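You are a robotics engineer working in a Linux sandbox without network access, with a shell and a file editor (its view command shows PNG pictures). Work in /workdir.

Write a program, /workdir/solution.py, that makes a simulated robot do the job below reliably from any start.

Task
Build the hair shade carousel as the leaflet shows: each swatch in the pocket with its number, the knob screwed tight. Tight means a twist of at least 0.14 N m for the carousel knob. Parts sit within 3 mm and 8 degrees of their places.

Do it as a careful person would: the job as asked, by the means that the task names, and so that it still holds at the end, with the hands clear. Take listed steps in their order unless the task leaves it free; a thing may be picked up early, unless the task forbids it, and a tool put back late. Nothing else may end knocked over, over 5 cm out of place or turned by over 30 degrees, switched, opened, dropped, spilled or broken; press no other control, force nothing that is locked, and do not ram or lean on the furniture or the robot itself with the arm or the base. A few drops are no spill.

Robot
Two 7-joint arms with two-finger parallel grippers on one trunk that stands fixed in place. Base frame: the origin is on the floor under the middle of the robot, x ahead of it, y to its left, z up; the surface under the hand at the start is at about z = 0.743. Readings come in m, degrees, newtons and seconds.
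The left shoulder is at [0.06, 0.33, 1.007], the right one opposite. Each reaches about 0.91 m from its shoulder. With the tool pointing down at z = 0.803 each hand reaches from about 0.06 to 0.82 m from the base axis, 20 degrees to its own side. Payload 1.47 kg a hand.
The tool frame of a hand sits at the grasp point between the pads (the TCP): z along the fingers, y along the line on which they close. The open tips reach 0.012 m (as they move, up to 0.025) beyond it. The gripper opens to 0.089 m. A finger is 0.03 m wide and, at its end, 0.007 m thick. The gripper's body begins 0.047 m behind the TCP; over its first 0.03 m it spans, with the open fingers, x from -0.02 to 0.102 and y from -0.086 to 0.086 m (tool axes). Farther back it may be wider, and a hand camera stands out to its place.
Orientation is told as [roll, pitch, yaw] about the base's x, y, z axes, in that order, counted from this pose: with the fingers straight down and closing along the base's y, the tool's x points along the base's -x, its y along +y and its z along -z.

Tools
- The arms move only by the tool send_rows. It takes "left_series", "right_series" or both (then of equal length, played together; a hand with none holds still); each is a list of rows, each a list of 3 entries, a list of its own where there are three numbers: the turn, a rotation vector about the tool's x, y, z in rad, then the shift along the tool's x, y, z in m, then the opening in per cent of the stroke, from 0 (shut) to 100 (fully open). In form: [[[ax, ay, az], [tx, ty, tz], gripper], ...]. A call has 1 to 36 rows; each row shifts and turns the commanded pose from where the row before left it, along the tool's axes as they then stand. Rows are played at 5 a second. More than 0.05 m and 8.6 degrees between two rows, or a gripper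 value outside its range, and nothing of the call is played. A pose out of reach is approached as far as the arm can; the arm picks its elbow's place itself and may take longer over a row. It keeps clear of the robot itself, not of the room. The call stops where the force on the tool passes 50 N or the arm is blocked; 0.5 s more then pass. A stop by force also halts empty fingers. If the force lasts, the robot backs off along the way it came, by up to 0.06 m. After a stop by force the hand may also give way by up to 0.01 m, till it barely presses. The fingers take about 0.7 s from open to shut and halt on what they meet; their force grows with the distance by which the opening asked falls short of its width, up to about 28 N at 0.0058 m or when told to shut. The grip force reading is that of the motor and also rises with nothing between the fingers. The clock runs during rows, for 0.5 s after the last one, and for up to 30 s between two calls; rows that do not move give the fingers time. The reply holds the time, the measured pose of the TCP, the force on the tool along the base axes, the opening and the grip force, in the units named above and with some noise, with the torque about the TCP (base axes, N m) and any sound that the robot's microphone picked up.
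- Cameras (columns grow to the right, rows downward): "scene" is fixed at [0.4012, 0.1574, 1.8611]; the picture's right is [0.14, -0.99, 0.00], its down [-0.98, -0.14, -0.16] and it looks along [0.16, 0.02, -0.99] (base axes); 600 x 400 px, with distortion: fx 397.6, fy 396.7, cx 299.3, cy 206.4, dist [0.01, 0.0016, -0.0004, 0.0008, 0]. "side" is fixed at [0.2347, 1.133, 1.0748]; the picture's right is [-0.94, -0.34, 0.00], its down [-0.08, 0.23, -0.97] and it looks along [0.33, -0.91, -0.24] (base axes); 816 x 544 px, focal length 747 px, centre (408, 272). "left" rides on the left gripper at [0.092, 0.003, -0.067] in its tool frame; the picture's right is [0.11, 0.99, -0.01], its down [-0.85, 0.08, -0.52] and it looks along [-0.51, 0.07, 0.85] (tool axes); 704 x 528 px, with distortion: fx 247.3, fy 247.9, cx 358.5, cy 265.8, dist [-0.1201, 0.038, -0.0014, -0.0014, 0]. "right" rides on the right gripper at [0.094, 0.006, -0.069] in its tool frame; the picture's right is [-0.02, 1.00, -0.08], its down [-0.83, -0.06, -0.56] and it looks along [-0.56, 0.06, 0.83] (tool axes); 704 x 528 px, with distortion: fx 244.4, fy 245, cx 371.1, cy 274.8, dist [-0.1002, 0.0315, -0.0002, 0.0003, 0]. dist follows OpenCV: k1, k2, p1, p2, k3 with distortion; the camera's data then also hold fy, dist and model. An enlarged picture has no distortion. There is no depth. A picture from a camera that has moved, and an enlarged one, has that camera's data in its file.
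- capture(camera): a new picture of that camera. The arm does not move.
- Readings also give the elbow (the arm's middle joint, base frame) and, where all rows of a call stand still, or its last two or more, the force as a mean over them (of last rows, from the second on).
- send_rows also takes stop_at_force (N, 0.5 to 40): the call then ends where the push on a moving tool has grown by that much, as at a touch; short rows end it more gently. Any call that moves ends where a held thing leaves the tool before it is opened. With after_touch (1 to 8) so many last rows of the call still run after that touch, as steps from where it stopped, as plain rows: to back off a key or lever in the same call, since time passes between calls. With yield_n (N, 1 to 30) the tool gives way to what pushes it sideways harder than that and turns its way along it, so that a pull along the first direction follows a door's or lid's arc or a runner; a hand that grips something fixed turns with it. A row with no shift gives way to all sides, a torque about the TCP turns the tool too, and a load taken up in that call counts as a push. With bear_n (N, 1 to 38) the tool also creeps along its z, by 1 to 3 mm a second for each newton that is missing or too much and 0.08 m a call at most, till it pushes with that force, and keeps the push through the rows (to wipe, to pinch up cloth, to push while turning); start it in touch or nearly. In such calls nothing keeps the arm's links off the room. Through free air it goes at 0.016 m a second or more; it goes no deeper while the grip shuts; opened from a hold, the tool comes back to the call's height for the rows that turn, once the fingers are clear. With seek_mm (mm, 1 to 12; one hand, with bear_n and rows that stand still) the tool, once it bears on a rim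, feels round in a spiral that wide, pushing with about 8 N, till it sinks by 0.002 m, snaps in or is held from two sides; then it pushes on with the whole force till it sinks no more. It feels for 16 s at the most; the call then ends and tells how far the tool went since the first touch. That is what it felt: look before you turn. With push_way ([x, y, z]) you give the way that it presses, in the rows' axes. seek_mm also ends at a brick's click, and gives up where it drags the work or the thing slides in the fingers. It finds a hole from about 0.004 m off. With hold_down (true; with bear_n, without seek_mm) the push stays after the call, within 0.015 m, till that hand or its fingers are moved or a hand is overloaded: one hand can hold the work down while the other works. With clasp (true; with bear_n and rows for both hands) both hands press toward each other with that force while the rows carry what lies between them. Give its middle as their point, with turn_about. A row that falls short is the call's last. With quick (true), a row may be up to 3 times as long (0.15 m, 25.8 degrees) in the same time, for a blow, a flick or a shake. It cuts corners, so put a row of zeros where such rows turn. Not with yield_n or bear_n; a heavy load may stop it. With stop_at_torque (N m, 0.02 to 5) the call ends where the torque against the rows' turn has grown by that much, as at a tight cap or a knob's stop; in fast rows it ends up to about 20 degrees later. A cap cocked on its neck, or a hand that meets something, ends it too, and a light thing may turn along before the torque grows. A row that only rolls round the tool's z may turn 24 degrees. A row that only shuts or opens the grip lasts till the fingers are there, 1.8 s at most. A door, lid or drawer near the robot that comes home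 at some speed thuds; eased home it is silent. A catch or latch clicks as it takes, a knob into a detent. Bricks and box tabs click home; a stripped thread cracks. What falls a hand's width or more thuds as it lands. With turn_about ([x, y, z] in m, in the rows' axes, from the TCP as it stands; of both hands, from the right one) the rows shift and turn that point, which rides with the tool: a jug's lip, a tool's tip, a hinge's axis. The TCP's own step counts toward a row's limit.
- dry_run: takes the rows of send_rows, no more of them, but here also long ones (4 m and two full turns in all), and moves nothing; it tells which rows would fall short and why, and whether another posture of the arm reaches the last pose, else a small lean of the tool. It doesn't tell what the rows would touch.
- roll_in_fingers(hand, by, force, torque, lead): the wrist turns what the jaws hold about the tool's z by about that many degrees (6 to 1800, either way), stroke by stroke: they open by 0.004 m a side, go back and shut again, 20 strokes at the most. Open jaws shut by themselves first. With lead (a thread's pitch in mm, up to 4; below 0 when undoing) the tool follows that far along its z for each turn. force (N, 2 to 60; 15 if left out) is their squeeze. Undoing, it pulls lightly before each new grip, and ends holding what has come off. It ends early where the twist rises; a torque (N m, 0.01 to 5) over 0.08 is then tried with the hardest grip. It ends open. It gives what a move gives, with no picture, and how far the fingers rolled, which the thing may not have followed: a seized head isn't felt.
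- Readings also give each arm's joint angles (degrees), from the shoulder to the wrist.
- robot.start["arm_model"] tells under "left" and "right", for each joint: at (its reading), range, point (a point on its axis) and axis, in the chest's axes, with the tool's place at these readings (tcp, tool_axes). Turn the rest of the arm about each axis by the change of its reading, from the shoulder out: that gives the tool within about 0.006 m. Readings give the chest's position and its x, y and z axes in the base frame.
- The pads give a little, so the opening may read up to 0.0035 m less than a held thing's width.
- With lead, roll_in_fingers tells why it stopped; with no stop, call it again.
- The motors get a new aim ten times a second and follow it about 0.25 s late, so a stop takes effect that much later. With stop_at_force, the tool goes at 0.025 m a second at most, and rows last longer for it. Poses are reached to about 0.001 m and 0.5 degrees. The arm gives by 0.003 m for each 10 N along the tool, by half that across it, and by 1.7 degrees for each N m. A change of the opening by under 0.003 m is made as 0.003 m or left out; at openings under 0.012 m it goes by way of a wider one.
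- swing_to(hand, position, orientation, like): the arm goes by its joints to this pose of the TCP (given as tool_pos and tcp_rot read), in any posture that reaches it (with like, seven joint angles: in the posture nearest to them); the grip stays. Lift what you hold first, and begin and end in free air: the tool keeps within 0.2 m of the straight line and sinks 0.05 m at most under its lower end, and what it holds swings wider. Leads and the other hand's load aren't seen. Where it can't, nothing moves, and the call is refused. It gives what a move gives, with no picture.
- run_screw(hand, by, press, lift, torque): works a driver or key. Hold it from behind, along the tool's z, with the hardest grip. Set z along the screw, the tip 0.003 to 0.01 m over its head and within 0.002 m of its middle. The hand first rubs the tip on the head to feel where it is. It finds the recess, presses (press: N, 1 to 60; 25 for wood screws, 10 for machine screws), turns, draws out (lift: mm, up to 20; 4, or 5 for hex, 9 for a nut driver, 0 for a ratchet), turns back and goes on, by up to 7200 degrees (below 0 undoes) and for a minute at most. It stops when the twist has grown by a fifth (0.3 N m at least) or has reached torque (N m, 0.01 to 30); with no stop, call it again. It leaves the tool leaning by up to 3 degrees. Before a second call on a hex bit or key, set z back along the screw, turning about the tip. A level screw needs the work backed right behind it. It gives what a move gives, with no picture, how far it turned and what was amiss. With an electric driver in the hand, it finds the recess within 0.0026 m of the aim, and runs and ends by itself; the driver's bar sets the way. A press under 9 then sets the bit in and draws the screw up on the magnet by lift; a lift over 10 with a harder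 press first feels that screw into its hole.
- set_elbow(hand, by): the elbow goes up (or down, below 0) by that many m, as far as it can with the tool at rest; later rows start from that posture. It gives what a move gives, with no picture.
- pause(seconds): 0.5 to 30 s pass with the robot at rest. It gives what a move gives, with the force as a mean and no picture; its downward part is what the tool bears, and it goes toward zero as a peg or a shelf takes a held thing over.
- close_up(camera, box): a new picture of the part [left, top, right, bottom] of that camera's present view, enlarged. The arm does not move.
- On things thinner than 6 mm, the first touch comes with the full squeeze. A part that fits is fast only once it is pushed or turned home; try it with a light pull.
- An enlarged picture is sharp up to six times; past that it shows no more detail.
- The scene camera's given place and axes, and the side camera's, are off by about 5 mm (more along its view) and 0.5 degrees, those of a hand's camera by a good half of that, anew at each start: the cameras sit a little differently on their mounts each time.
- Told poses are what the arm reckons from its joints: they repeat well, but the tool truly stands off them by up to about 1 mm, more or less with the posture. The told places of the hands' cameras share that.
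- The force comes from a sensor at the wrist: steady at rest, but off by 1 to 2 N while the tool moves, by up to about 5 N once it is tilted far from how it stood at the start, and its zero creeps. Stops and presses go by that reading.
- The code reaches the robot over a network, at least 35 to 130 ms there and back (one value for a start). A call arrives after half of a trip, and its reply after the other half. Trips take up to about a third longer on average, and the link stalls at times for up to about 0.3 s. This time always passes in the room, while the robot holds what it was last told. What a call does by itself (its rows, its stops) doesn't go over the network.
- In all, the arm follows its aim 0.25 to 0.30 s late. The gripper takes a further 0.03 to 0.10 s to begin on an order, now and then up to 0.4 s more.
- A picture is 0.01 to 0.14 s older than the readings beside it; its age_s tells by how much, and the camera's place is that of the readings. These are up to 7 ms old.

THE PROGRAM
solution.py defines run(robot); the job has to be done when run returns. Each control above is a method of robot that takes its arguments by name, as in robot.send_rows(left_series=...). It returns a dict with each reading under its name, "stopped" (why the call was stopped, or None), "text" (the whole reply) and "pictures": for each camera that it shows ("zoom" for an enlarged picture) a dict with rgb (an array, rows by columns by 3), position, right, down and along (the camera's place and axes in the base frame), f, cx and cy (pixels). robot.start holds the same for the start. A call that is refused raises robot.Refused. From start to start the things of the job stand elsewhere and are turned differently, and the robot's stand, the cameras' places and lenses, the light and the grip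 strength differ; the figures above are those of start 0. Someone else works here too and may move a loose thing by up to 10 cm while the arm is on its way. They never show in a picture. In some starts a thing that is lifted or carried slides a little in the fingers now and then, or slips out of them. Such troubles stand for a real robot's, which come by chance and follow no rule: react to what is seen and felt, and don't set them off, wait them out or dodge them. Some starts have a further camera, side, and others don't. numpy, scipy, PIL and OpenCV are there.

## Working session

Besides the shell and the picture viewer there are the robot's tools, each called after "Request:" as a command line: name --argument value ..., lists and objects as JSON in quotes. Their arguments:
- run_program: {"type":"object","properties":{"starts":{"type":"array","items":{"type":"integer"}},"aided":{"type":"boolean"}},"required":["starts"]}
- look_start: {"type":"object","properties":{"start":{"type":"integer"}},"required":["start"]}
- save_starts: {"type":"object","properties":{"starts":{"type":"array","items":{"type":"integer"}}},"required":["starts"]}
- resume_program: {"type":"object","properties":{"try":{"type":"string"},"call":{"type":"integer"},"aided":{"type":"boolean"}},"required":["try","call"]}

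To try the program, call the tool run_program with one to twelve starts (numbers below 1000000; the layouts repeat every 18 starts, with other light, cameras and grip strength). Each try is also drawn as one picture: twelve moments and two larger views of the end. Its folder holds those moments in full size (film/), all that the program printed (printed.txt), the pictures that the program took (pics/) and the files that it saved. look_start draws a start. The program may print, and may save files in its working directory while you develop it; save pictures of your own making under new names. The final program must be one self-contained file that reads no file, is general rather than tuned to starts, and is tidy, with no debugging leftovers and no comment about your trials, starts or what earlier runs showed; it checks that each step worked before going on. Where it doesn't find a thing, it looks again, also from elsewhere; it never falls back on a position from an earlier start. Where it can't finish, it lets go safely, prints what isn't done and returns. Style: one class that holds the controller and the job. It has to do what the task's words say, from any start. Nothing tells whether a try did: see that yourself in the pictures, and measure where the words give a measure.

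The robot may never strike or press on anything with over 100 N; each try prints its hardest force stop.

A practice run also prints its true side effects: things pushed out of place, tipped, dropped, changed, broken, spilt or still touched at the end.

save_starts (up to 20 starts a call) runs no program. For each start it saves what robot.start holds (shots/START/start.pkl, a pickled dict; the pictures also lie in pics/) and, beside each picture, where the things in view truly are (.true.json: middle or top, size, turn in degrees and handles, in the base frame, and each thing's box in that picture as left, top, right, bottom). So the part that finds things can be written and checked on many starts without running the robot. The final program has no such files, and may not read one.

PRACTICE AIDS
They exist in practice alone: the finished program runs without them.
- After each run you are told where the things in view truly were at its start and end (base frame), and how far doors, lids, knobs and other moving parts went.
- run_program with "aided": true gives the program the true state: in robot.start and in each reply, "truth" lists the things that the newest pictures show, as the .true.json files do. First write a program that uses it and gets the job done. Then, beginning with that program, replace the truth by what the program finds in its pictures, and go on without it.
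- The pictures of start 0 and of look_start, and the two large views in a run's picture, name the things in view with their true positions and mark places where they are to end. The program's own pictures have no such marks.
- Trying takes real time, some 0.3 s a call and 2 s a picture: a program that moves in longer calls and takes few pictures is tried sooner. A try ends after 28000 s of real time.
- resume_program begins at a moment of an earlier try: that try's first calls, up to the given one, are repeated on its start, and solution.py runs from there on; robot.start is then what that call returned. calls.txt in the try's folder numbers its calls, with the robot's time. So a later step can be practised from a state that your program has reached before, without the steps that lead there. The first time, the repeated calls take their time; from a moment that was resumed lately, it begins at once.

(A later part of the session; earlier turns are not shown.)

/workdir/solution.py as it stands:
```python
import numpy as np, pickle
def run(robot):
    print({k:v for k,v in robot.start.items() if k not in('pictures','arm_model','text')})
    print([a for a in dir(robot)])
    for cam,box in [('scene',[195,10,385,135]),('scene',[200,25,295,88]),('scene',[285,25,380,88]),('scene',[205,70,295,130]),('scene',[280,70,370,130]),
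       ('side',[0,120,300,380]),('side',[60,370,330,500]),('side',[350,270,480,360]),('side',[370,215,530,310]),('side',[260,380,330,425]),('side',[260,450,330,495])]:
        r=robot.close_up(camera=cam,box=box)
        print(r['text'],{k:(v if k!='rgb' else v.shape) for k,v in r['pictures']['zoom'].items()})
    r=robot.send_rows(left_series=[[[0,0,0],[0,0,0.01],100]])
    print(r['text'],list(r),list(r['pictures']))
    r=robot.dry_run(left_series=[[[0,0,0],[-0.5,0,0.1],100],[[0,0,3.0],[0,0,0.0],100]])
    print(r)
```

Request:
run_program --starts '[0]' --aided true

```text
start 0: the program ran to its end; ended at 2 s after 13 calls; force stops 0; side effects: none; picture: runs/002_start0/film.png
truly, at the start (base frame, m): carousel foot middle [0.56, 0.232, 0.781], turned 13.0 degrees; bearing ring middle [0.532, 0.614, 0.753], turned -144.0 degrees; shade wheel middle [0.672, 0.587, 0.764], turned -171.0 degrees; black hair swatch middle [0.599, -0.182, 0.786], turned 102.0 degrees; brown hair swatch middle [0.523, -0.051, 0.786], turned -75.0 degrees; purple hair swatch middle [0.61, -0.017, 0.786], turned 84.0 degrees; red hair swatch middle [0.564, -0.092, 0.786], turned 99.0 degrees; orange hair swatch middle [0.62, -0.114, 0.786], turned 122.0 degrees; gold hair swatch middle [0.681, -0.048, 0.786], turned 99.0 degrees; beige hair swatch middle [0.52, -0.144, 0.786], turned 95.0 degrees; cream hair swatch middle [0.727, -0.128, 0.786], turned 104.0 degrees; carousel knob middle [0.595, 0.495, 0.758], turned 15.0 degrees; swatch tray middle [0.615, -0.087, 0.752], turned -78.0 degrees
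truly, at the end (base frame, m): carousel foot middle [0.56, 0.232, 0.781], turned 13.0 degrees; bearing ring middle [0.532, 0.614, 0.753], turned -144.0 degrees; shade wheel middle [0.672, 0.587, 0.764], turned -171.0 degrees; black hair swatch middle [0.599, -0.182, 0.786], turned 102.0 degrees; brown hair swatch middle [0.523, -0.051, 0.786], turned -75.0 degrees; purple hair swatch middle [0.61, -0.017, 0.786], turned 84.0 degrees; red hair swatch middle [0.564, -0.092, 0.786], turned 99.0 degrees; orange hair swatch middle [0.62, -0.114, 0.786], turned 122.0 degrees; gold hair swatch middle [0.681, -0.048, 0.786], turned 99.0 degrees; beige hair swatch middle [0.52, -0.144, 0.786], turned 95.0 degrees; cream hair swatch middle [0.727, -0.128, 0.786], turned 104.0 degrees; carousel knob middle [0.595, 0.495, 0.758], turned 15.0 degrees; swatch tray middle [0.615, -0.087, 0.752], turned -78.0 degrees
ot', 'right_force', 'right_moment', 'right_width', 'right_grasp_force', 'right_joint angles', 'right_elbow', "left joints allow a turn about the tool's z of", 'chest position', 'chest axes', 'truth', 'pictures'] []
{'stopped': None, 'text': 'left hand would fall short: row 1, 2 (row 1: the arm is stretched; short by 0.189 m and 0.0 degrees; no clear posture reaches the last pose from here)', 'left hand would fall short': 'row 1, 2 (row 1: the arm is stretched; short by 0.189 m and 0.0 degrees; no clear posture reaches the last pose from here)', 'truth': [{'name': 'carousel foot', 'centre': [0.56, 0.232, 0.781], 'size': [0.116, 0.116, 0.076], 'yaw': 13.0, 'tilt': 0, 'foot_top_z': [0.743, 0.819]}, {'name': 'bearing ring', 'centre': [0.532, 0.614, 0.753], 'size': [0.035, 0.034, 0.009], 'yaw': -144.0, 'tilt': 0, 'foot_top_z': [0.748, 0.757]}, {'name': 'shade wheel', 'centre':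 [0.672, 0.587, 0.764], 'size': [0.187, 0.187, 0.032], 'yaw': -171.0, 'tilt': 0, 'foot_top_z': [0.748, 0.78]}, {'name': 'black hair swatch', 'centre': [0.599, -0.182, 0.786], 'size': [0.025, 0.009, 0.077], 'yaw': 102.0, 'tilt': 0, 'foot_top_z': [0.747, 0.824]}, {'name': 'brown hair swatch', 'centre': [0.523, -0.051, 0.786], 'size': [0.025, 0.009, 0.077], 'yaw': -75.0, 'tilt': 0, 'foot_top_z': [0.747, 0.824]}, {'name': 'purple hair swatch', 'centre': [0.61, -0.017, 0.786], 'size': [0.025, 0.009, 0.077], 'yaw': 84.0, 'tilt': 0, 'foot_top_z': [0.747, 0.824]}, {'name': 'red hair swatch', 'centre': [0.564, -0.092, 0.786], 'size': [0.025, 0.009, 0.077], 'yaw': 99.0, 'tilt': 0, 'foot_top_z': [0.747, 0.824]}, {'name': 'orange hair swatch', 'centre': [0.62, -0.114, 0.786], 'size': [0.025, 0.009, 0.077], 'yaw': 122.0, 'tilt': 0, 'foot_top_z': [0.747, 0.824]}, {'name': 'gold hair swatch', 'centre': [0.681, -0.048, 0.786], 'size': [0.025, 0.009, 0.077], 'yaw': 99.0, 'tilt': 0, 'foot_top_z': [0.747, 0.824]}, {'name': 'beige hair swatch', 'centre': [0.52, -0.144, 0.786], 'size': [0.025, 0.009, 0.077], 'yaw': 95.0, 'tilt': 0, 'foot_top_z': [0.747, 0.824]}, {'name': 'cream hair swatch', 'centre': [0.727, -0.128, 0.786], 'size': [0.025, 0.009, 0.077], 'yaw': 104.0, 'tilt': 0, 'foot_top_z': [0.747, 0.824]}, {'name': 'carousel knob', 'centre': [0.595, 0.495, 0.758], 'size': [0.03, 0.03, 0.021], 'yaw': 15.0, 'tilt': 0, 'foot_top_z': [0.748, 0.769]}, {'name': 'swatch tray', 'centre': [0.615, -0.087, 0.752], 'size': [0.215, 0.271, 0.017], 'yaw': -78.0, 'tilt': 0, 'foot_top_z': [0.743, 0.761]}], 'pictures': {}}
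```

```bash
cd /workdir; ls -R runs/002_start0; cut -c1-900 runs/002_start0/printed.txt | head -70; cat runs/002_start0/calls.txt
```

```text
runs/002_start0:
calls.txt
film
film.png
pics
printed.txt
solution.py

runs/002_start0/film:
00_0s.png
01_0s.png
02_0s.png
03_0s.png
04_0s.png
05_0s.png
06_2s.png
07_2s.png
08_2s.png
09_2s.png
10_2s.png
11_2s.png

runs/002_start0/pics:
000_left.json
000_left.png
000_right.json
000_right.png
000_scene.json
000_scene.png
000_side.json
000_side.png
001_zoom.json
001_zoom.png
002_zoom.json
002_zoom.png
003_zoom.json
003_zoom.png
004_zoom.json
004_zoom.png
005_zoom.json
005_zoom.png
006_zoom.json
006_zoom.png
007_zoom.json
007_zoom.png
008_zoom.json
008_zoom.png
009_zoom.json
009_zoom.png
010_zoom.json
010_zoom.png
011_zoom.json
011_zoom.png
{'stopped': None, 'time': 0.0, 'left_tool_pos': [0.4264, 0.1794, 1.0207], 'left_tcp_rot': [0.0, 0.0, -0.1], 'left_force': [0.0, 0.1, 0.1], 'left_moment': [-0.01, 0.0, 0.0], 'left_width': 0.0888, 'left_grasp_force': 0.2, 'left_joint angles': [73.0, -22.9, -43.4, 123.9, -16.2, 73.8, -143.5], 'left_elbow': [0.072, 0.4161, 1.2919], 'right_tool_pos': [0.4394, -0.1454, 0.9968], 'right_tcp_rot': [0.0, 0.0, 0.0], 'right_force': [-0.1, 0.0, -0.1], 'right_moment': [0.0, -0.01, 0.0], 'right_width': 0.0888, 'right_grasp_force': 0.2, 'right_joint angles': [66.7, -13.0, -37.6, 122.7, -8.5, 67.9, -146.9], 'right_elbow': [0.0791, -0.366, 1.3018], 'chest position': [-0.0001, 0.0, 1.007], 'chest axes': [[1.0, -0.0002, 0.0], [0.0002, 1.0, 0.0], [0.0, 0.0, 1.0]], 'truth': [{'name': 'carousel foot', 'centre': [0.56, 0.232, 0.781], 'size': [0.116, 0.116, 0.076], 'yaw': 13.0, 'tilt': 0, 'foot_top_z': [0.743, 0
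['Refused', '__class__', '__copy__', '__deepcopy__', '__delattr__', '__dict__', '__dir__', '__doc__', '__eq__', '__firstlineno__', '__format__', '__ge__', '__getattr__', '__getattribute__', '__getstate__', '__gt__', '__hash__', '__init__', '__init_subclass__', '__le__', '__lt__', '__module__', '__ne__', '__new__', '__reduce__', '__reduce_ex__', '__repr__', '__setattr__', '__sizeof__', '__static_attributes__', '__str__', '__subclasshook__', '__weakref__', '_answer', '_n', 'start']
3.16 times; it has an f, cx and cy of its own {'position': array([0.4012, 0.1574, 1.8611]), 'right': array([ 0.137 , -0.9906,  0.    ]), 'down': array([-0.9772, -0.1351, -0.164 ]), 'along': array([ 0.1624,  0.0225, -0.9865]), 'f': 1256.6, 'cx': 329.5, 'cy': 620.8, 'age_s': 0.092, 'rgb': (396, 600, 3)}
6.30 times; it has an f, cx and cy of its own {'position': array([0.4012, 0.1574, 1.8611]), 'right': array([ 0.137 , -0.9906,  0.    ]), 'down': array([-0.9772, -0.1351, -0.164 ]), 'along': array([ 0.1624,  0.0225, -0.9865]), 'f': 2506.3, 'cx': 626.2, 'cy': 1142.6, 'age_s': 0.115, 'rgb': (396, 600, 3)}
6.30 times; it has an f, cx and cy of its own {'position': array([0.4012, 0.1574, 1.8611]), 'right': array([ 0.137 , -0.9906,  0.    ]), 'down': array([-0.9772, -0.1351, -0.164 ]), 'along': array([ 0.1624,  0.0225, -0.9865]), 'f': 2502.9, 'cx': 91.6, 'cy': 1141.1, 'age_s': 0.081, 'rgb': (396, 600, 3)}
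6.60 times; it has an f, cx and cy of its own {'position': array([0.4012, 0.1574, 1.8611]), 'right': array([ 0.137 , -0.9906,  0.    ]), 'down': array([-0.9772, -0.1351, -0.164 ]), 'along': array([ 0.1624,  0.0225, -0.9865]), 'f': 2624.4, 'cx': 625.1, 'cy': 900.6, 'age_s': 0.114, 'rgb': (396, 600, 3)}
6.60 times; it has an f, cx and cy of its own {'position': array([0.4012, 0.1574, 1.8611]), 'right': array([ 0.137 , -0.9906,  0.    ]), 'down': array([-0.9772, -0.1351, -0.164 ]), 'along': array([ 0.1624,  0.0225, -0.9865]), 'f': 2624.4, 'cx': 130.6, 'cy': 900.6, 'age_s': 0.081, 'rgb': (396, 600, 3)}
2.09 times; it has an f, cx and cy of its own {'position': array([0.2347, 1.133 , 1.0748]), 'right': array([-0.9396, -0.3422,  0.    ]), 'down': array([-0.0821,  0.2255, -0.9708]), 'along': array([ 0.3322, -0.9122, -0.24  ]), 'f': 1563.6, 'cx': 853.7, 'cy': 318.0, 'age_s': 0.06, 'rgb': (544, 816, 3)}
3.02 times; it has an f, cx and cy of its own {'position': array([0.2347, 1.133 , 1.0748]), 'right': array([-0.9396, -0.3422,  0.    ]), 'down': array([-0.0821,  0.2255, -0.9708]), 'along': array([ 0.3322, -0.9122, -0.24  ]), 'f': 2258.5, 'cx': 1051.7, 'cy': -220.6, 'age_s': 0.094, 'rgb': (544, 816, 3)}
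6.04 times; it has an f, cx and cy of its own {'position': array([0.2347, 1.133 , 1.0748]), 'right': array([-0.9396, -0.3422,  0.    ]), 'down': array([-0.0821,  0.2255, -0.9708]), 'along': array([ 0.3322, -0.9122, -0.24  ]), 'f': 4517.1, 'cx': 365.7, 'cy': 12.1, 'age_s': 0.06, 'rgb': (544, 816, 3)}
5.10 times; it has an f, cx and cy of its own {'position': array([0.2347, 1.133 , 1.0748]), 'right': array([-0.9396, -0.3422,  0.    ]), 'down': array([-0.0821,  0.2255, -0.9708]), 'along': array([ 0.3322, -0.9122, -0.24  ]), 'f': 3811.3, 'cx': 193.8, 'cy': 320.4, 'age_s': 0.103, 'rgb': (544, 816, 3)}
11.66 times; it has an f, cx and cy of its own {'position': array([0.2347, 1.133 , 1.0748]), 'right': array([-0.9396, -0.3422,  0.    ]), 'down': array([-0.0821,  0.2255, -0.9708]), 'along': array([ 0.3322, -0.9122, -0.24  ]), 'f': 8711.5, 'cx': 1725.3, 'cy': -1249.3, 'age_s': 0.069, 'rgb': (544, 816, 3)}
11.66 times; it has an f, cx and cy of its own {'position': array([0.2347, 1.133 , 1.0748]), 'right': array([-0.9396, -0.3422,  0.    ]), 'down': array([-0.0821,  0.2255, -0.9708]), 'along': array([ 0.3322, -0.9122, -0.24  ]), 'f': 8711.5, 'cx': 1725.3, 'cy': -2065.3, 'age_s': 0.055, 'rgb': (544, 816, 3)}
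time: 2.0
left_tool_pos: [0.4265, 0.1795, 1.0108]
left_tcp_rot: [0.0, 0.0, 0.0]
left_force: [-0.1, -0.6, 0.0]
left_moment: [0.09, -0.01, 0.0]
left_width: 0.0888
left_grasp_force: 0.1
left_joint angles: [72.9, -22.5, -43.8, 125.3, -16.2, 72.1, -143.5]
left_elbow: [0.0721, 0.4139, 1.292]
right_tool_pos: [0.4394, -0.1454, 0.9968]
right_tcp_rot: [0.0, 0.0, 0.0]
right_force: [0.1, 0.0, 0.0]
right_moment: [0.01, 0.02, 0.0]
right_width: 0.0888
right_grasp_force: 0.1
right_joint angles: [66.7, -13.0, -37.6, 122.8, -8.6, 67.9, -146.9]
right_elbow: [0.0791, -0.366, 1.3018]
left joints allow a turn about the tool's z of: [70.0, -330.0]
chest position: [-0.0001, 0.0, 1.007]
chest axes: [[1.0, 0.0, 0.0], [0.0, 1.0, 0.0], [0.0, 0.0, 1.0]] ['stopped', 'text', 'time', 'left_tool_pos', 'left_tcp_rot', 'left_force', 'left_moment', 'left_width', 'left_grasp_force', 'left_joint angles', 'left_elbow', 'right_tool_pos', 'right_tcp_rot', 'right_force', 'right_moment', 'right_width', 'right_grasp_force', 'right_joint angles', 'right_elbow', "left joints allow a turn about the tool's z of", 'chest position', 'chest axes', 'truth', 'pictures'] []
{'stopped': None, 'text': 'left hand would fall short: row 1, 2 (row 1: the arm is stretched; short by 0.189 m and 0.0 degrees; no clear posture reaches the last pose from here)', 'left hand would fall short': 'row 1, 2 (row 1: the arm is stretched; short by 0.189 m and 0.0 degrees; no clear posture reaches the last pose from here)', 'truth': [{'name': 'carousel foot', 'centre': [0.56, 0.232, 0.781], 'size': [0.116, 0.116, 0.076], 'yaw': 13.0, 'tilt': 0, 'foot_top_z': [0.743, 0.819]}, {'name': 'bearing ring', 'centre': [0.532, 0.614, 0.753], 'size': [0.035, 0.034, 0.009], 'yaw': -144.0, 'tilt': 0, 'foot_top_z': [0.748, 0.757]}, {'name': 'shade wheel', 'centre':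 [0.672, 0.587, 0.764], 'size': [0.187, 0.187, 0.032], 'yaw': -171.0, 'tilt': 0, 'foot_top_z': [0.748, 0.78]}, {'name': 'black hair swatch', 'centre': [0.599, -0.182, 0.786], 'size': [0.025, 0.009, 0.077], 'yaw': 102.0, 'tilt': 0, 
1 0.1 s close_up
2 0.2 s close_up
3 0.3 s close_up
4 0.4 s close_up
5 0.5 s close_up
6 0.6 s close_up
7 0.7 s close_up
8 0.8 s close_up
9 0.9 s close_up
10 1.0 s close_up
11 1.1 s close_up
12 2.0 s send_rows
13 2.1 s dry_run
```

```bash
cd /workdir; cat > dev/grid.py <<'E'
import sys,cv2,numpy as np
def grid(ims,cols,w=None):
    if w: ims=[cv2.resize(i,(w,int(i.shape[0]*w/i.shape[1])),interpolation=cv2.INTER_AREA if w<i.shape[1] else cv2.INTER_CUBIC) for i in ims]
    H=max(i.shape[0] for i in ims);W=max(i.shape[1] for i in ims)
    rows=(len(ims)+cols-1)//cols
    o=np.zeros((rows*H,cols*W,3),np.uint8)
    for k,i in enumerate(ims):
        if i.ndim==2: i=cv2.cvtColor(i,cv2.COLOR_GRAY2BGR)
        o[k//cols*H:k//cols*H+i.shape[0],k%cols*W:k%cols*W+i.shape[1]]=i
    return o
if __name__=='__main__':
    out,cols,w=sys.argv[1],int(sys.argv[2]),int(sys.argv[3])
    ims=[]
    for f in sys.argv[4:]:
        i=cv2.imread(f); 
        if w: i=cv2.resize(i,(w,int(i.shape[0]*w/i.shape[1])),interpolation=cv2.INTER_AREA)
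        p=f.split('/')
        cv2.putText(i,(p[1] if len(p)>2 else '')+' '+p[-1][:-4],(3,12),0,0.42,(0,255,0),1); ims.append(i)
    cv2.imwrite(out,grid(ims,cols))
E
P=runs/002_start0/pics; python3 dev/grid.py v/a.png 2 0 $P/00[2-5]_zoom.png; python3 dev/grid.py v/b.png 2 0 $P/00[6-9]_zoom.png $P/01?_zoom.png
```

```text
(no output)
```

View /workdir/v/a.png

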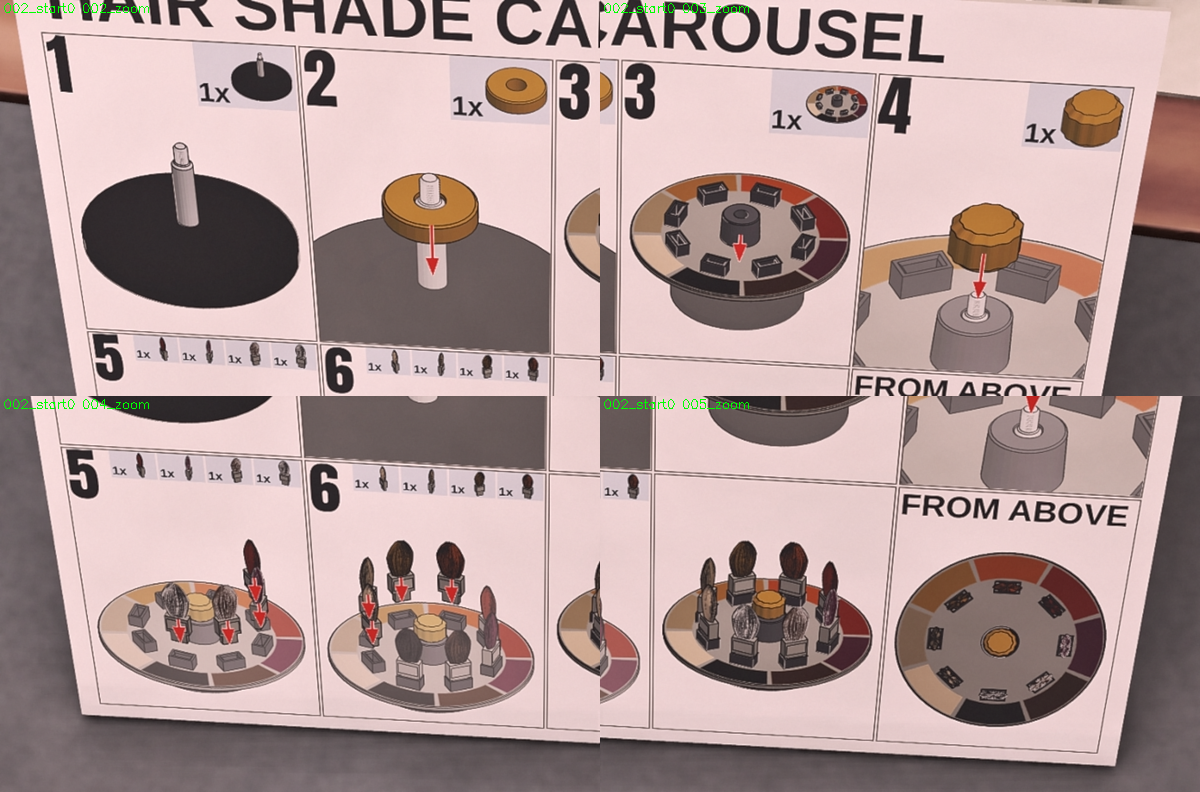

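View /workdir/v/b.png

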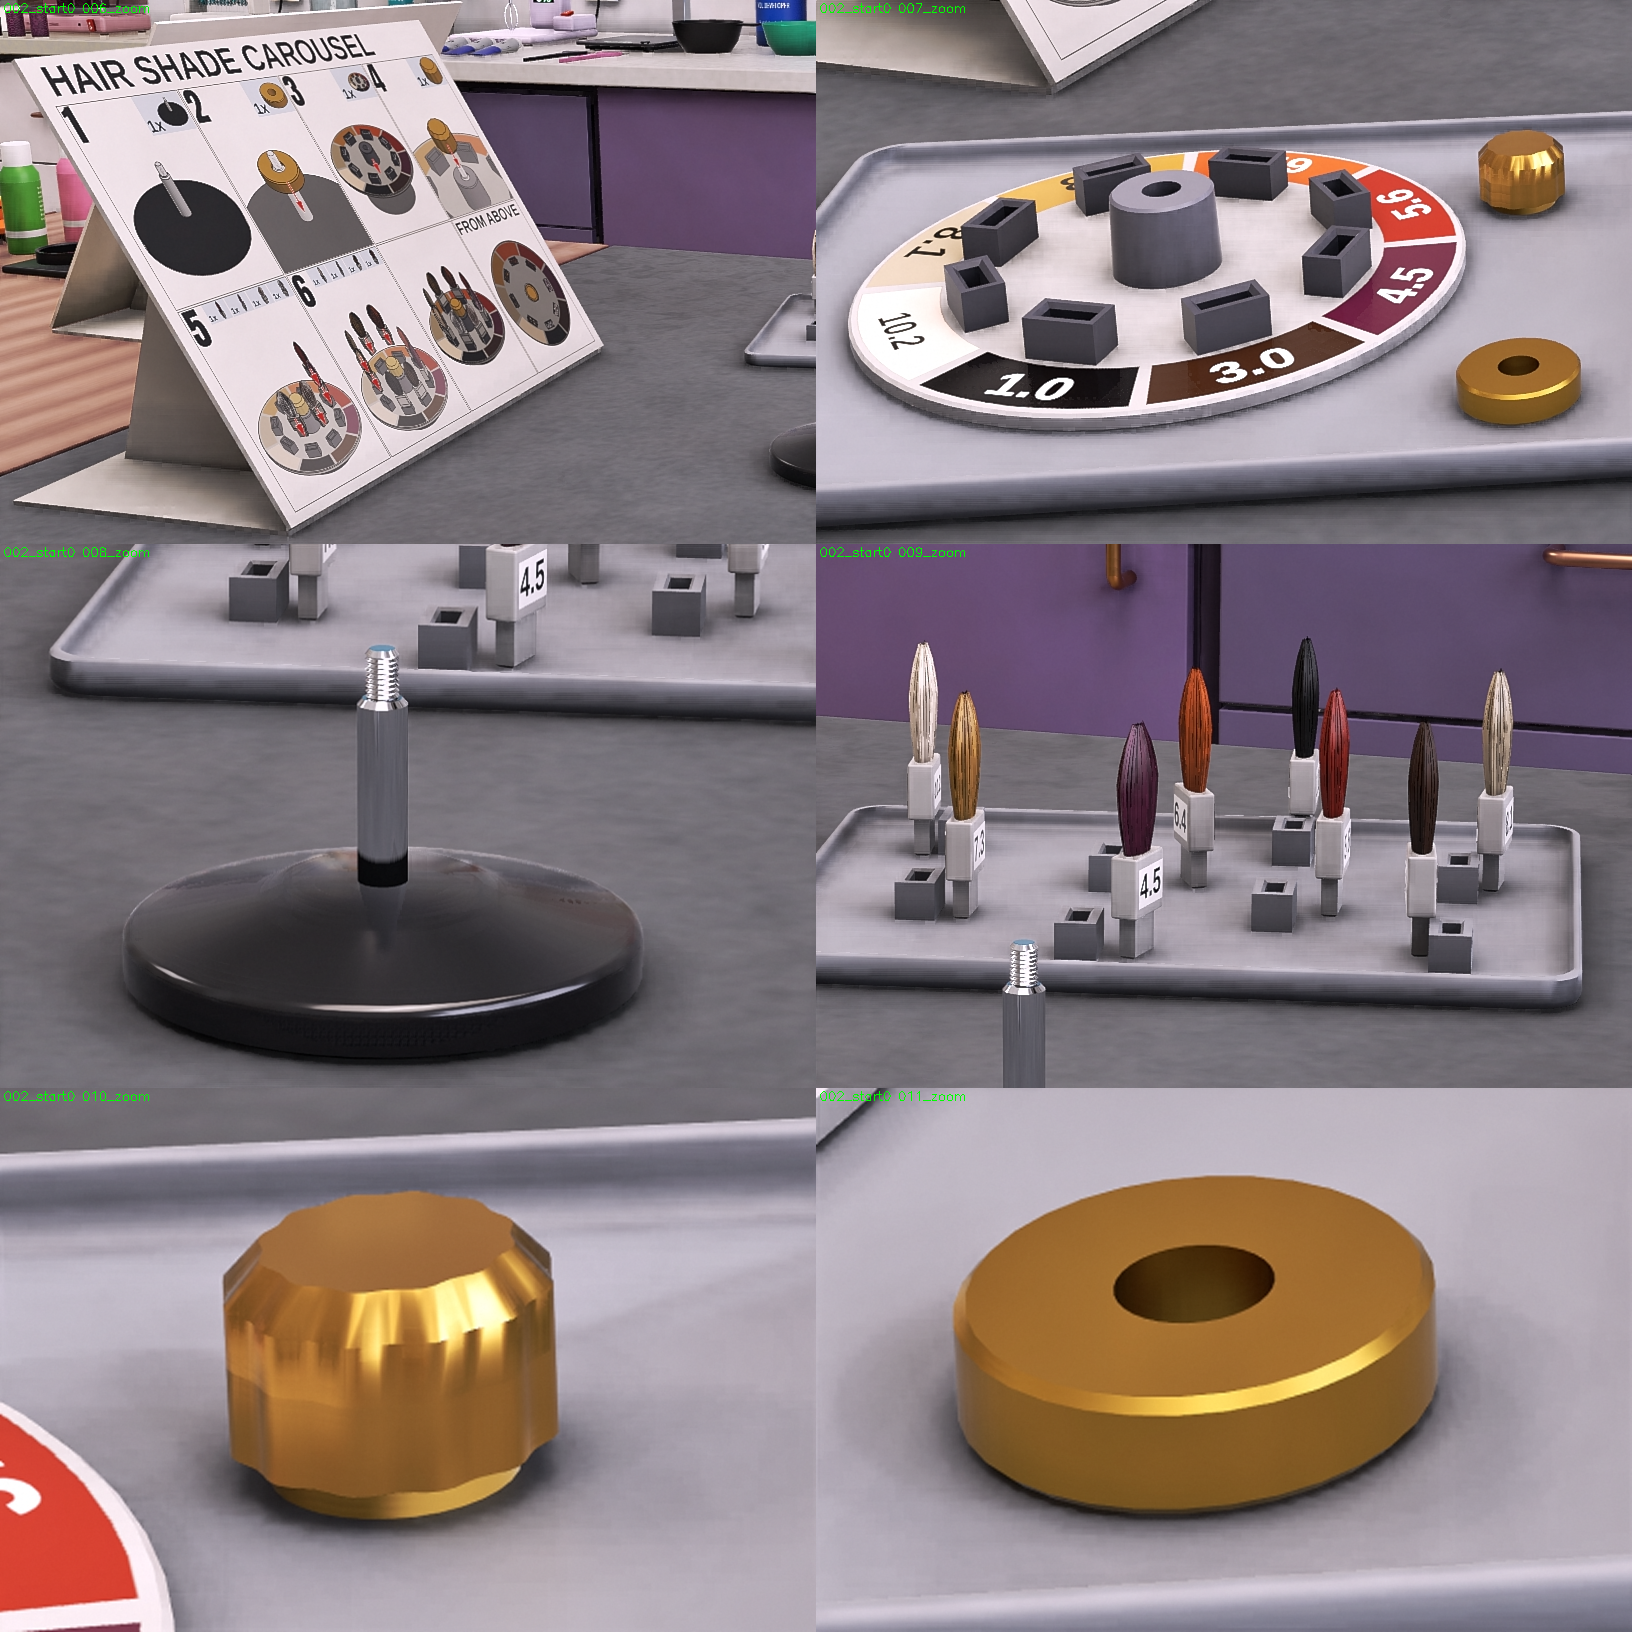

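```bash
cd /workdir; cat > dev/base.py <<'E'
import numpy as np, pickle, cv2
from scipy.spatial.transform import Rotation as Rot
R0=np.diag([-1.,1,-1])
def ori(yaw,tilt=0,roll=0):
    # tilt>0: fingers point forward along heading yaw
    return Rot.from_euler('z',yaw,degrees=True).as_matrix()@Rot.from_euler('y',-tilt,degrees=True).as_matrix()@Rot.from_euler('x',roll,degrees=True).as_matrix()@R0
class B:
    def __init__(s,robot):
        s.r=robot; s.st=dict(robot.start); s.grip={h:min(100,s.st[h+'_width']/0.0888*100) for h in('left','right')}; s.log=[]
        s.T={}
        s.upd(robot.start)
    def upd(s,r):
        for k,v in r.items(): s.st[k]=v
        for t in r.get('truth',[]): s.T[t['name']]=t
        return r
    def pose(s,h):
        return np.array(s.st[h+'_tool_pos']),Rot.from_euler('xyz',s.st[h+'_tcp_rot'],degrees=True).as_matrix()@R0
    def rows(s,h,p1,R1,step=0.04,ang=8,frm=None):
        p0,Ra=frm or s.pose(h)
        rv=Rot.from_matrix(Ra.T@R1).as_rotvec()
        n=max(1,int(np.ceil(max(np.linalg.norm(p1-p0)/step,np.degrees(np.linalg.norm(rv))/ang))))
        out=[]
        for i in range(n):
            Ri=Ra@Rot.from_rotvec(rv*i/n).as_matrix()
            out.append([list(map(float,rv/n)),list(map(float,Ri.T@(p1-p0)/n)),float(s.grip[h])])
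        return out
    def move(s,h,p=None,R=None,step=0.04,ang=8,**kw):
        p0,Ra=s.pose(h)
        p=p0 if p is None else np.array(p,float); R=Ra if R is None else R
        rows=s.rows(h,p,R,step,ang)
        for i in range(0,len(rows),36):
            r=s.upd(s.r.send_rows(**{h+'_series':rows[i:i+36]},**kw))
            if r['stopped']: break
        q,Q=s.pose(h)
        print('move',h,p.round(4),'err',((q-p)*1000).round(1),np.degrees(Rot.from_matrix(R.T@Q).as_rotvec()).round(2),r['stopped'],'F',r[h+'_force'],'M',r[h+'_moment'],'w',r[h+'_width'],'J',r[h+'_joint angles'],s.extra(r))
        return r
    def extra(s,r):
        return {k:v for k,v in r.items() if k not in s.r.start and k not in('truth',)}
    def open(s,h,w,n=1):
        s.grip[h]=min(100,w/0.089*100)
        r=s.upd(s.r.send_rows(**{h+'_series':[[[0,0,0],[0,0,0],s.grip[h]]]*n}))
        print('grip',h,w,r[h+'_width'],r[h+'_grasp_force'],r[h+'_force'],r['stopped'],s.extra(r)); return r
    def keep(s,r,pic,cam,tag):
        s.log.append(dict(tag=tag,cam=cam,pic=pic,truth=r.get('truth'),st={k:v for k,v in s.st.items() if k not in('pictures','truth','text')}))
        return pic
    def cap(s,cam,tag=''):
        r=s.upd(s.r.capture(camera=cam)); return s.keep(r,r['pictures'][cam],cam,tag)
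    def zoom(s,cam,box,tag=''):
        r=s.upd(s.r.close_up(camera=cam,box=[int(b) for b in box])); return s.keep(r,r['pictures']['zoom'],cam,tag)
    def camnow(s,cam):
        c=dict(s.r.start['pictures'][cam])
        if cam in('left','right'):
            st=s.r.start
            p0=np.array(st[cam+'_tool_pos']);Ra=Rot.from_euler('xyz',st[cam+'_tcp_rot'],degrees=True).as_matrix()@R0
            p,R=s.pose(cam); D=R@Ra.T
            c['position']=p+D@(c['position']-p0)
            for k in('right','down','along'): c[k]=D@c[k]
        return c
    def zat(s,cam,P,half,tag=''):
        c=s.camnow(cam); P=np.array(P,float); uv=proj(c,P[None])[0]; d=(P-c['position'])@c['along']
        H,W=c['rgb'].shape[:2]
        hh=min(H/2-1,max(H/12,half*c['f']/d)); hw=hh*W/H
        u=np.clip(uv[0],hw,W-hw);v=np.clip(uv[1],hh,H-hh)
        return s.zoom(cam,[u-hw,v-hh,u+hw,v+hh],tag)
    def save(s): pickle.dump(s.log,open('log.pkl','wb'))
def proj(c,P):
    d=P-c['position']; z=d@c['along']; x=d@c['right']/z; y=d@c['down']/z
    if 'dist' in c:
        k1,k2,p1,p2,k3=c['dist']; r2=x*x+y*y; g=1+k1*r2+k2*r2*r2+k3*r2**3
        x,y=x*g+2*p1*x*y+p2*(r2+2*x*x),y*g+p1*(r2+2*y*y)+2*p2*x*y
    return np.stack([c['cx']+c['f']*x,c['cy']+c.get('fy',c['f'])*y],-1)
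E
cat > dev/e1.py <<'E'
def run(robot):
    b=B(robot)
    try:
        W=np.array(b.T['shade wheel']['centre']); F=np.array(b.T['carousel foot']['centre'])
        b.move('left',[0.45,0.55,1.05],ori(90))
        for w in(0.089,0.04,0.026,0.01):
            b.open('left',w); b.zat('side',[0.45,0.55,1.09],0.08,'grip')
        b.move('left',[0.45,0.55,1.05],ori(20))
        for w in(0.089,0.04,0.026,0.01):
            b.open('left',w); b.zat('side',[0.42,0.55,1.09],0.08,'grip')
        b.move('left',[0.45,0.55,1.05],ori(110))
        for w in(0.089,0.04,0.026,0.01):
            b.open('left',w); b.zat('side',[0.45,0.55,1.07],0.05,'grip')
            b.cap('left')
        b.open('left',0.089)
        b.move('left',[W[0]+0.02,W[1],0.88],ori(0,-5))
        b.cap('left'); b.zat('left',W,0.1); b.zat('left',W,0.03)
        b.move('left',[F[0]-0.02,F[1],0.88],ori(0,0))
        b.cap('left'); b.zat('left',F,0.07); b.zat('left',F+[0,0,0.035],0.01)
        S=np.array(b.T['swatch tray']['centre'])
        b.move('right',[S[0]-0.08,S[1],0.88],ori(0,0))
        b.cap('right'); b.zat('right',S+[0,0,0.03],0.1)
        for n in('brown','beige','red'):
            b.zat('right',b.T[n+' hair swatch']['centre'],0.04)
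    finally: b.save()
E
cat dev/base.py dev/e1.py > solution.py
```

```text
(no output)
```

Request:
run_program --starts '[0]' --aided true

```text
start 0: the program ran to its end; ended at 34 s after 46 calls; force stops 0; side effects: none; picture: runs/003_start0/film.png
truly, at the start (base frame, m): carousel foot middle [0.56, 0.232, 0.781], turned 13.0 degrees; bearing ring middle [0.532, 0.614, 0.753], turned -144.0 degrees; shade wheel middle [0.672, 0.587, 0.764], turned -171.0 degrees; black hair swatch middle [0.599, -0.182, 0.786], turned 102.0 degrees; brown hair swatch middle [0.523, -0.051, 0.786], turned -75.0 degrees; purple hair swatch middle [0.61, -0.017, 0.786], turned 84.0 degrees; red hair swatch middle [0.564, -0.092, 0.786], turned 99.0 degrees; orange hair swatch middle [0.62, -0.114, 0.786], turned 122.0 degrees; gold hair swatch middle [0.681, -0.048, 0.786], turned 99.0 degrees; beige hair swatch middle [0.52, -0.144, 0.786], turned 95.0 degrees; cream hair swatch middle [0.727, -0.128, 0.786], turned 104.0 degrees; carousel knob middle [0.595, 0.495, 0.758], turned 15.0 degrees; swatch tray middle [0.615, -0.087, 0.752], turned -78.0 degrees
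truly, at the end (base frame, m): carousel foot middle [0.56, 0.232, 0.781], turned 13.0 degrees; bearing ring middle [0.532, 0.614, 0.753], turned -144.0 degrees; shade wheel middle [0.672, 0.587, 0.764], turned -171.0 degrees; black hair swatch middle [0.599, -0.182, 0.786], turned 102.0 degrees; brown hair swatch middle [0.523, -0.051, 0.786], turned -75.0 degrees; purple hair swatch middle [0.61, -0.017, 0.786], turned 84.0 degrees; red hair swatch middle [0.564, -0.092, 0.786], turned 99.0 degrees; orange hair swatch middle [0.62, -0.114, 0.786], turned 122.0 degrees; gold hair swatch middle [0.681, -0.048, 0.786], turned 99.0 degrees; beige hair swatch middle [0.52, -0.144, 0.786], turned 95.0 degrees; cream hair swatch middle [0.727, -0.128, 0.786], turned 104.0 degrees; carousel knob middle [0.595, 0.495, 0.758], turned 15.0 degrees; swatch tray middle [0.615, -0.087, 0.752], turned -78.0 degrees; shade carousel leaflet middle [0.931, 0.257, 0.876], turned -86.0 degrees; carousel tray middle [0.647, 0.587, 0.75], turned -64.0 degrees
026 0.0261 0.0 [0.6, -0.4, 0.7] None {'left_mean force': [0.37, -0.46, 0.73], 'right_mean force': [-0.11, 0.5, 0.32], "left joints allow a turn about the tool's z of": [30.0, -360.0]}
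grip left 0.01 0.0096 0.0 [0.3, -0.5, 0.6] None {'left_mean force': [0.37, -0.43, 0.74], 'right_mean force': [-0.09, 0.5, 0.31], "left joints allow a turn about the tool's z of": [30.0, -360.0]}
move left [0.45 0.55 1.05] err [ 0.3  0.2 -0.2] [ 0.1  0.2 -0.2] None F [-0.2, -0.7, 0.0] M [0.09, -0.01, 0.0] w 0.0096 J [39.1, -14.4, -61.5, 109.8, -12.7, 77.3, -88.7] {"left joints allow a turn about the tool's z of": [120.0, -270.0]}
grip left 0.089 0.0884 0.0 [-0.2, -0.3, 0.2] None {'left_mean force': [-0.16, -0.37, 0.09], 'right_mean force': [-0.14, 0.28, -0.03], "left joints allow a turn about the tool's z of": [120.0, -270.0]}
grip left 0.04 0.0399 0.0 [-0.2, -0.5, 0.0] None {'left_mean force': [-0.18, -0.37, 0.08], 'right_mean force': [-0.16, 0.26, -0.05], "left joints allow a turn about the tool's z of": [120.0, -270.0]}
grip left 0.026 0.0261 0.0 [-0.1, -0.3, 0.1] None {'left_mean force': [-0.16, -0.37, 0.09], 'right_mean force': [-0.14, 0.23, -0.03], "left joints allow a turn about the tool's z of": [120.0, -270.0]}
grip left 0.01 0.0099 0.0 [-0.1, -0.5, 0.0] None {'left_mean force': [-0.18, -0.37, 0.1], 'right_mean force': [-0.14, 0.18, -0.03], "left joints allow a turn about the tool's z of": [120.0, -270.0]}
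grip left 0.089 0.0888 0.0 [-0.1, -0.2, 0.0] None {'left_mean force': [-0.16, -0.37, 0.12], 'right_mean force': [-0.17, 0.15, -0.03], "left joints allow a turn about the tool's z of": [120.0, -270.0]}
move left [0.692 0.587 0.88 ] err [-13.3  -2.4   9.2] [ 0.5  -0.4  -5.98] None F [-0.2, -0.6, 0.2] M [0.04, -0.05, -0.01] w 0.0888 J [-48.6, 70.6, 76.7, 49.1, -66.5, 97.6, -175.2] {'left hand out of reach, approached as far as the arm can': 'row 14 (row 14: joint 7 at its end (1 is at the shoulder); short by 0.016 m and 6.0 degrees)', "left joints allow a turn about the tool's z of": [0.0, -360.0]}
move left [0.54  0.232 0.88 ] err [-0.2  0.3 -0.7] [-0.2  0.1 -0.1] None F [0.1, 0.0, 0.8] M [0.01, -0.01, 0.01] w 0.0888 J [-60.1, 60.4, 91.9, 115.0, -62.1, 79.8, -127.2] {"left joints allow a turn about the tool's z of": [50.0, -330.0]}
move right [ 0.535 -0.087  0.88 ] err [ 0.2 -0.3  0.8] [0.  0.1 0. ] None F [0.1, 0.1, 0.2] M [-0.02, 0.01, 0.01] w 0.0888 J [60.2, 21.2, -36.6, 109.1, 15.3, 54.7, -163.5] {"right joints allow a turn about the tool's z of": [360.0, -10.0]}
```

```bash
cd /workdir; grep move runs/003_start0/printed.txt | head -2; P=runs/003_start0/pics; ls $P/*.png | xargs -n1 basename | tr '\n' ' '; python3 dev/grid.py v/a.png 2 0 $P/009_zoom.png $P/013_zoom.png $P/015_zoom.png $P/007_zoom.png;  python3 dev/grid.py v/b.png 2 0 $P/01[6-9]*.png $P/02[0-3]*.png
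```

```text
move left [0.45 0.55 1.05] err [-1.   0.3 -0.3] [-0.1  0.1 -0.2] None F [0.1, -0.7, 0.6] M [0.09, 0.01, 0.0] w 0.0888 J [44.4, -17.3, -65.1, 109.6, -15.9, 78.4, -106.1] {"left joints allow a turn about the tool's z of": [100.0, -290.0]}
move left [0.45 0.55 1.05] err [ 0.1 -0.2 -0.4] [0.1 0.1 0.2] None F [-0.3, -0.4, 0.4] M [0.06, -0.05, -0.02] w 0.0096 J [58.6, -30.9, -70.7, 108.5, -29.0, 83.6, -165.8] {"left joints allow a turn about the tool's z of": [30.0, -360.0]}
000_left.png 000_right.png 000_scene.png 000_side.png 003_zoom.png 006_zoom.png 008_zoom.png 010_zoom.png 014_zoom.png 016_zoom.png 018_zoom.png 020_zoom.png 024_zoom.png 025_left.png 027_zoom.png 028_left.png 030_zoom.png 031_left.png 034_zoom.png 035_left.png 039_left.png 040_zoom.png 041_zoom.png 043_left.png 044_zoom.png 045_zoom.png 047_right.png 048_zoom.png 050_zoom.png 051_zoom.png 052_zoom.png [ WARN:0@0.026] global loadsave.cpp:275 findDecoder imread_('runs/003_start0/pics/009_zoom.png'): can't open/read file: check file path/integrity
[ WARN:0@0.026] global loadsave.cpp:275 findDecoder imread_('runs/003_start0/pics/013_zoom.png'): can't open/read file: check file path/integrity
[ WARN:0@0.026] global loadsave.cpp:275 findDecoder imread_('runs/003_start0/pics/015_zoom.png'): can't open/read file: check file path/integrity
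[ WARN:0@0.026] global loadsave.cpp:275 findDecoder imread_('runs/003_start0/pics/007_zoom.png'): can't open/read file: check file path/integrity
Traceback (most recent call last):
  File "/workdir/dev/grid.py", line 19, in <module>
    cv2.imwrite(out,grid(ims,cols))
                    ~~~~^^^^^^^^^^
  File "/workdir/dev/grid.py", line 4, in grid
    H=max(i.shape[0] for i in ims);W=max(i.shape[1] for i in ims)
  File "/workdir/dev/grid.py", line 4, in <genexpr>
    H=max(i.shape[0] for i in ims);W=max(i.shape[1] for i in ims)
          ^^^^^^^
AttributeError: 'NoneType' object has no attribute 'shape'
```

View /workdir/v/a.png

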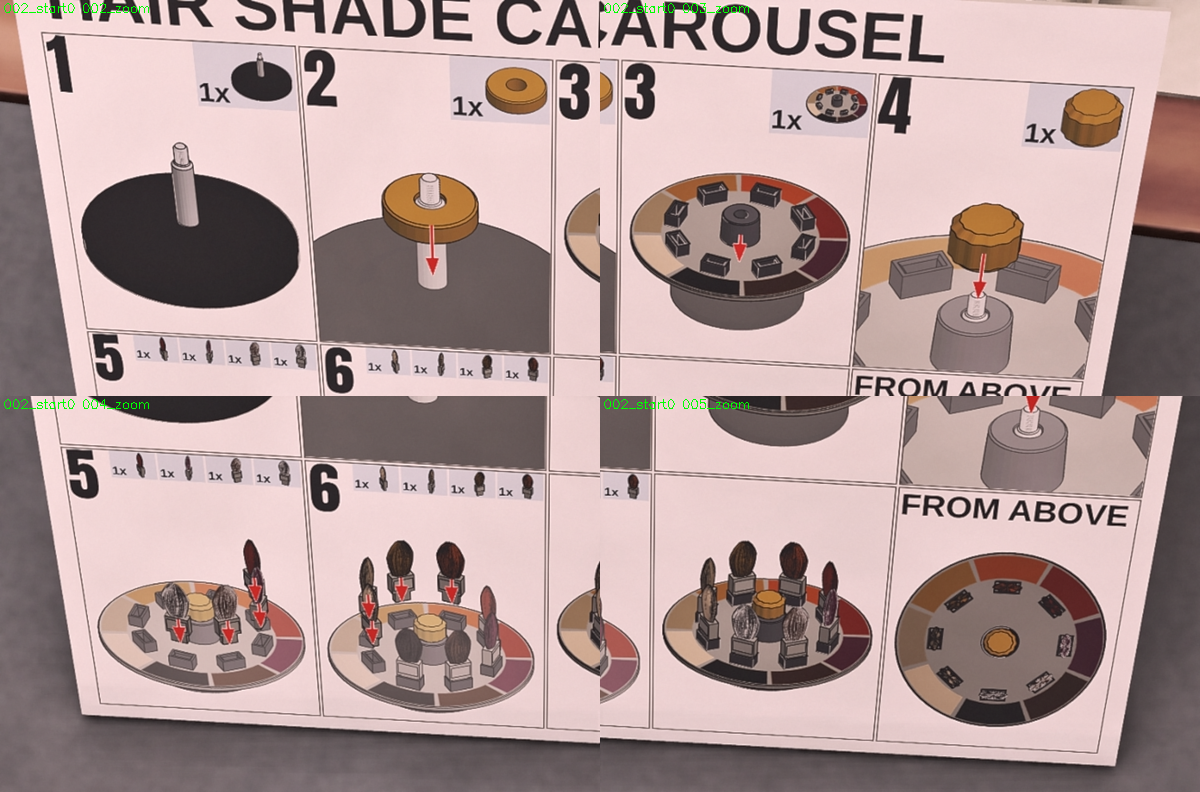

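View /workdir/v/b.png

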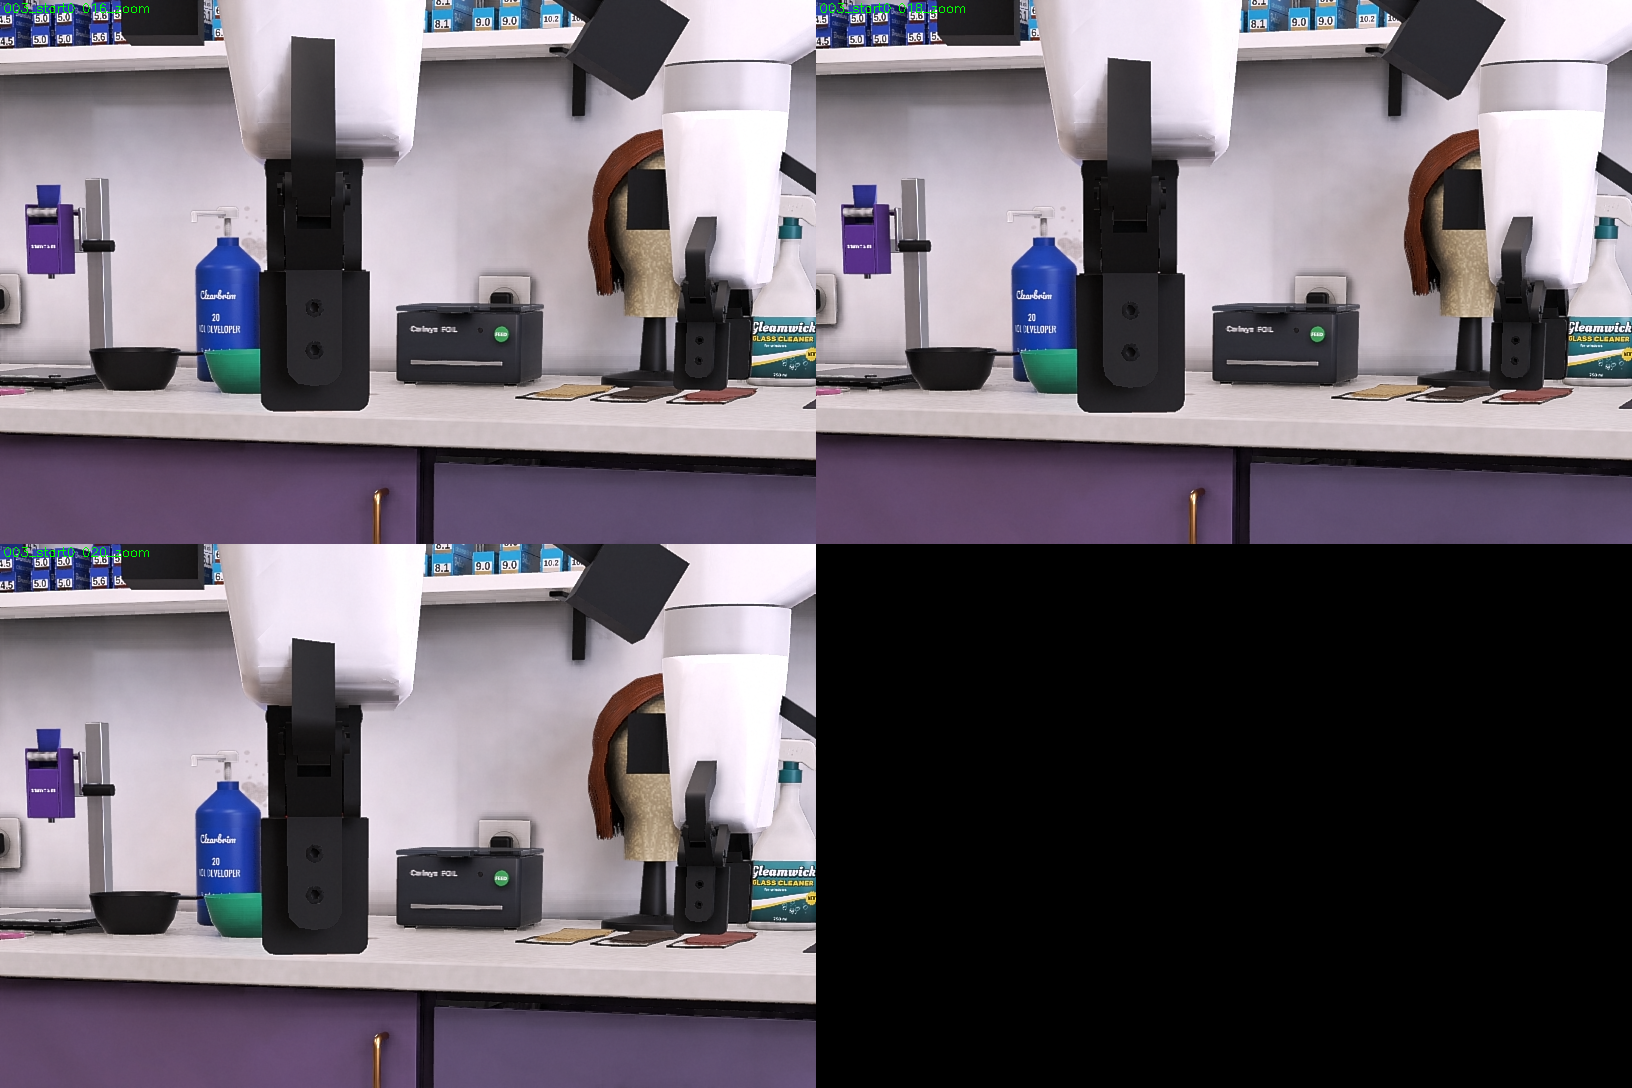

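```bash
cd /workdir; P=runs/003_start0/pics; python3 dev/grid.py v/a.png 2 700 $P/030_zoom.png $P/034_zoom.png $P/031_left.png $P/035_left.png;  python3 dev/grid.py v/b.png 3 0 $P/040_zoom.png $P/041_zoom.png $P/044_zoom.png $P/045_zoom.png $P/048_zoom.png $P/050_zoom.png; cat $P/030_zoom.json
```

```text
{"position": [0.2347, 1.133, 1.0748], "right": [-0.9396, -0.3422, 0.0], "down": [-0.0821, 0.2255, -0.9708], "along": [0.3322, -0.9122, -0.24], "f": 3278.5, "cx": 425.5, "cy": 1057.3, "age_s": 0.088}
```

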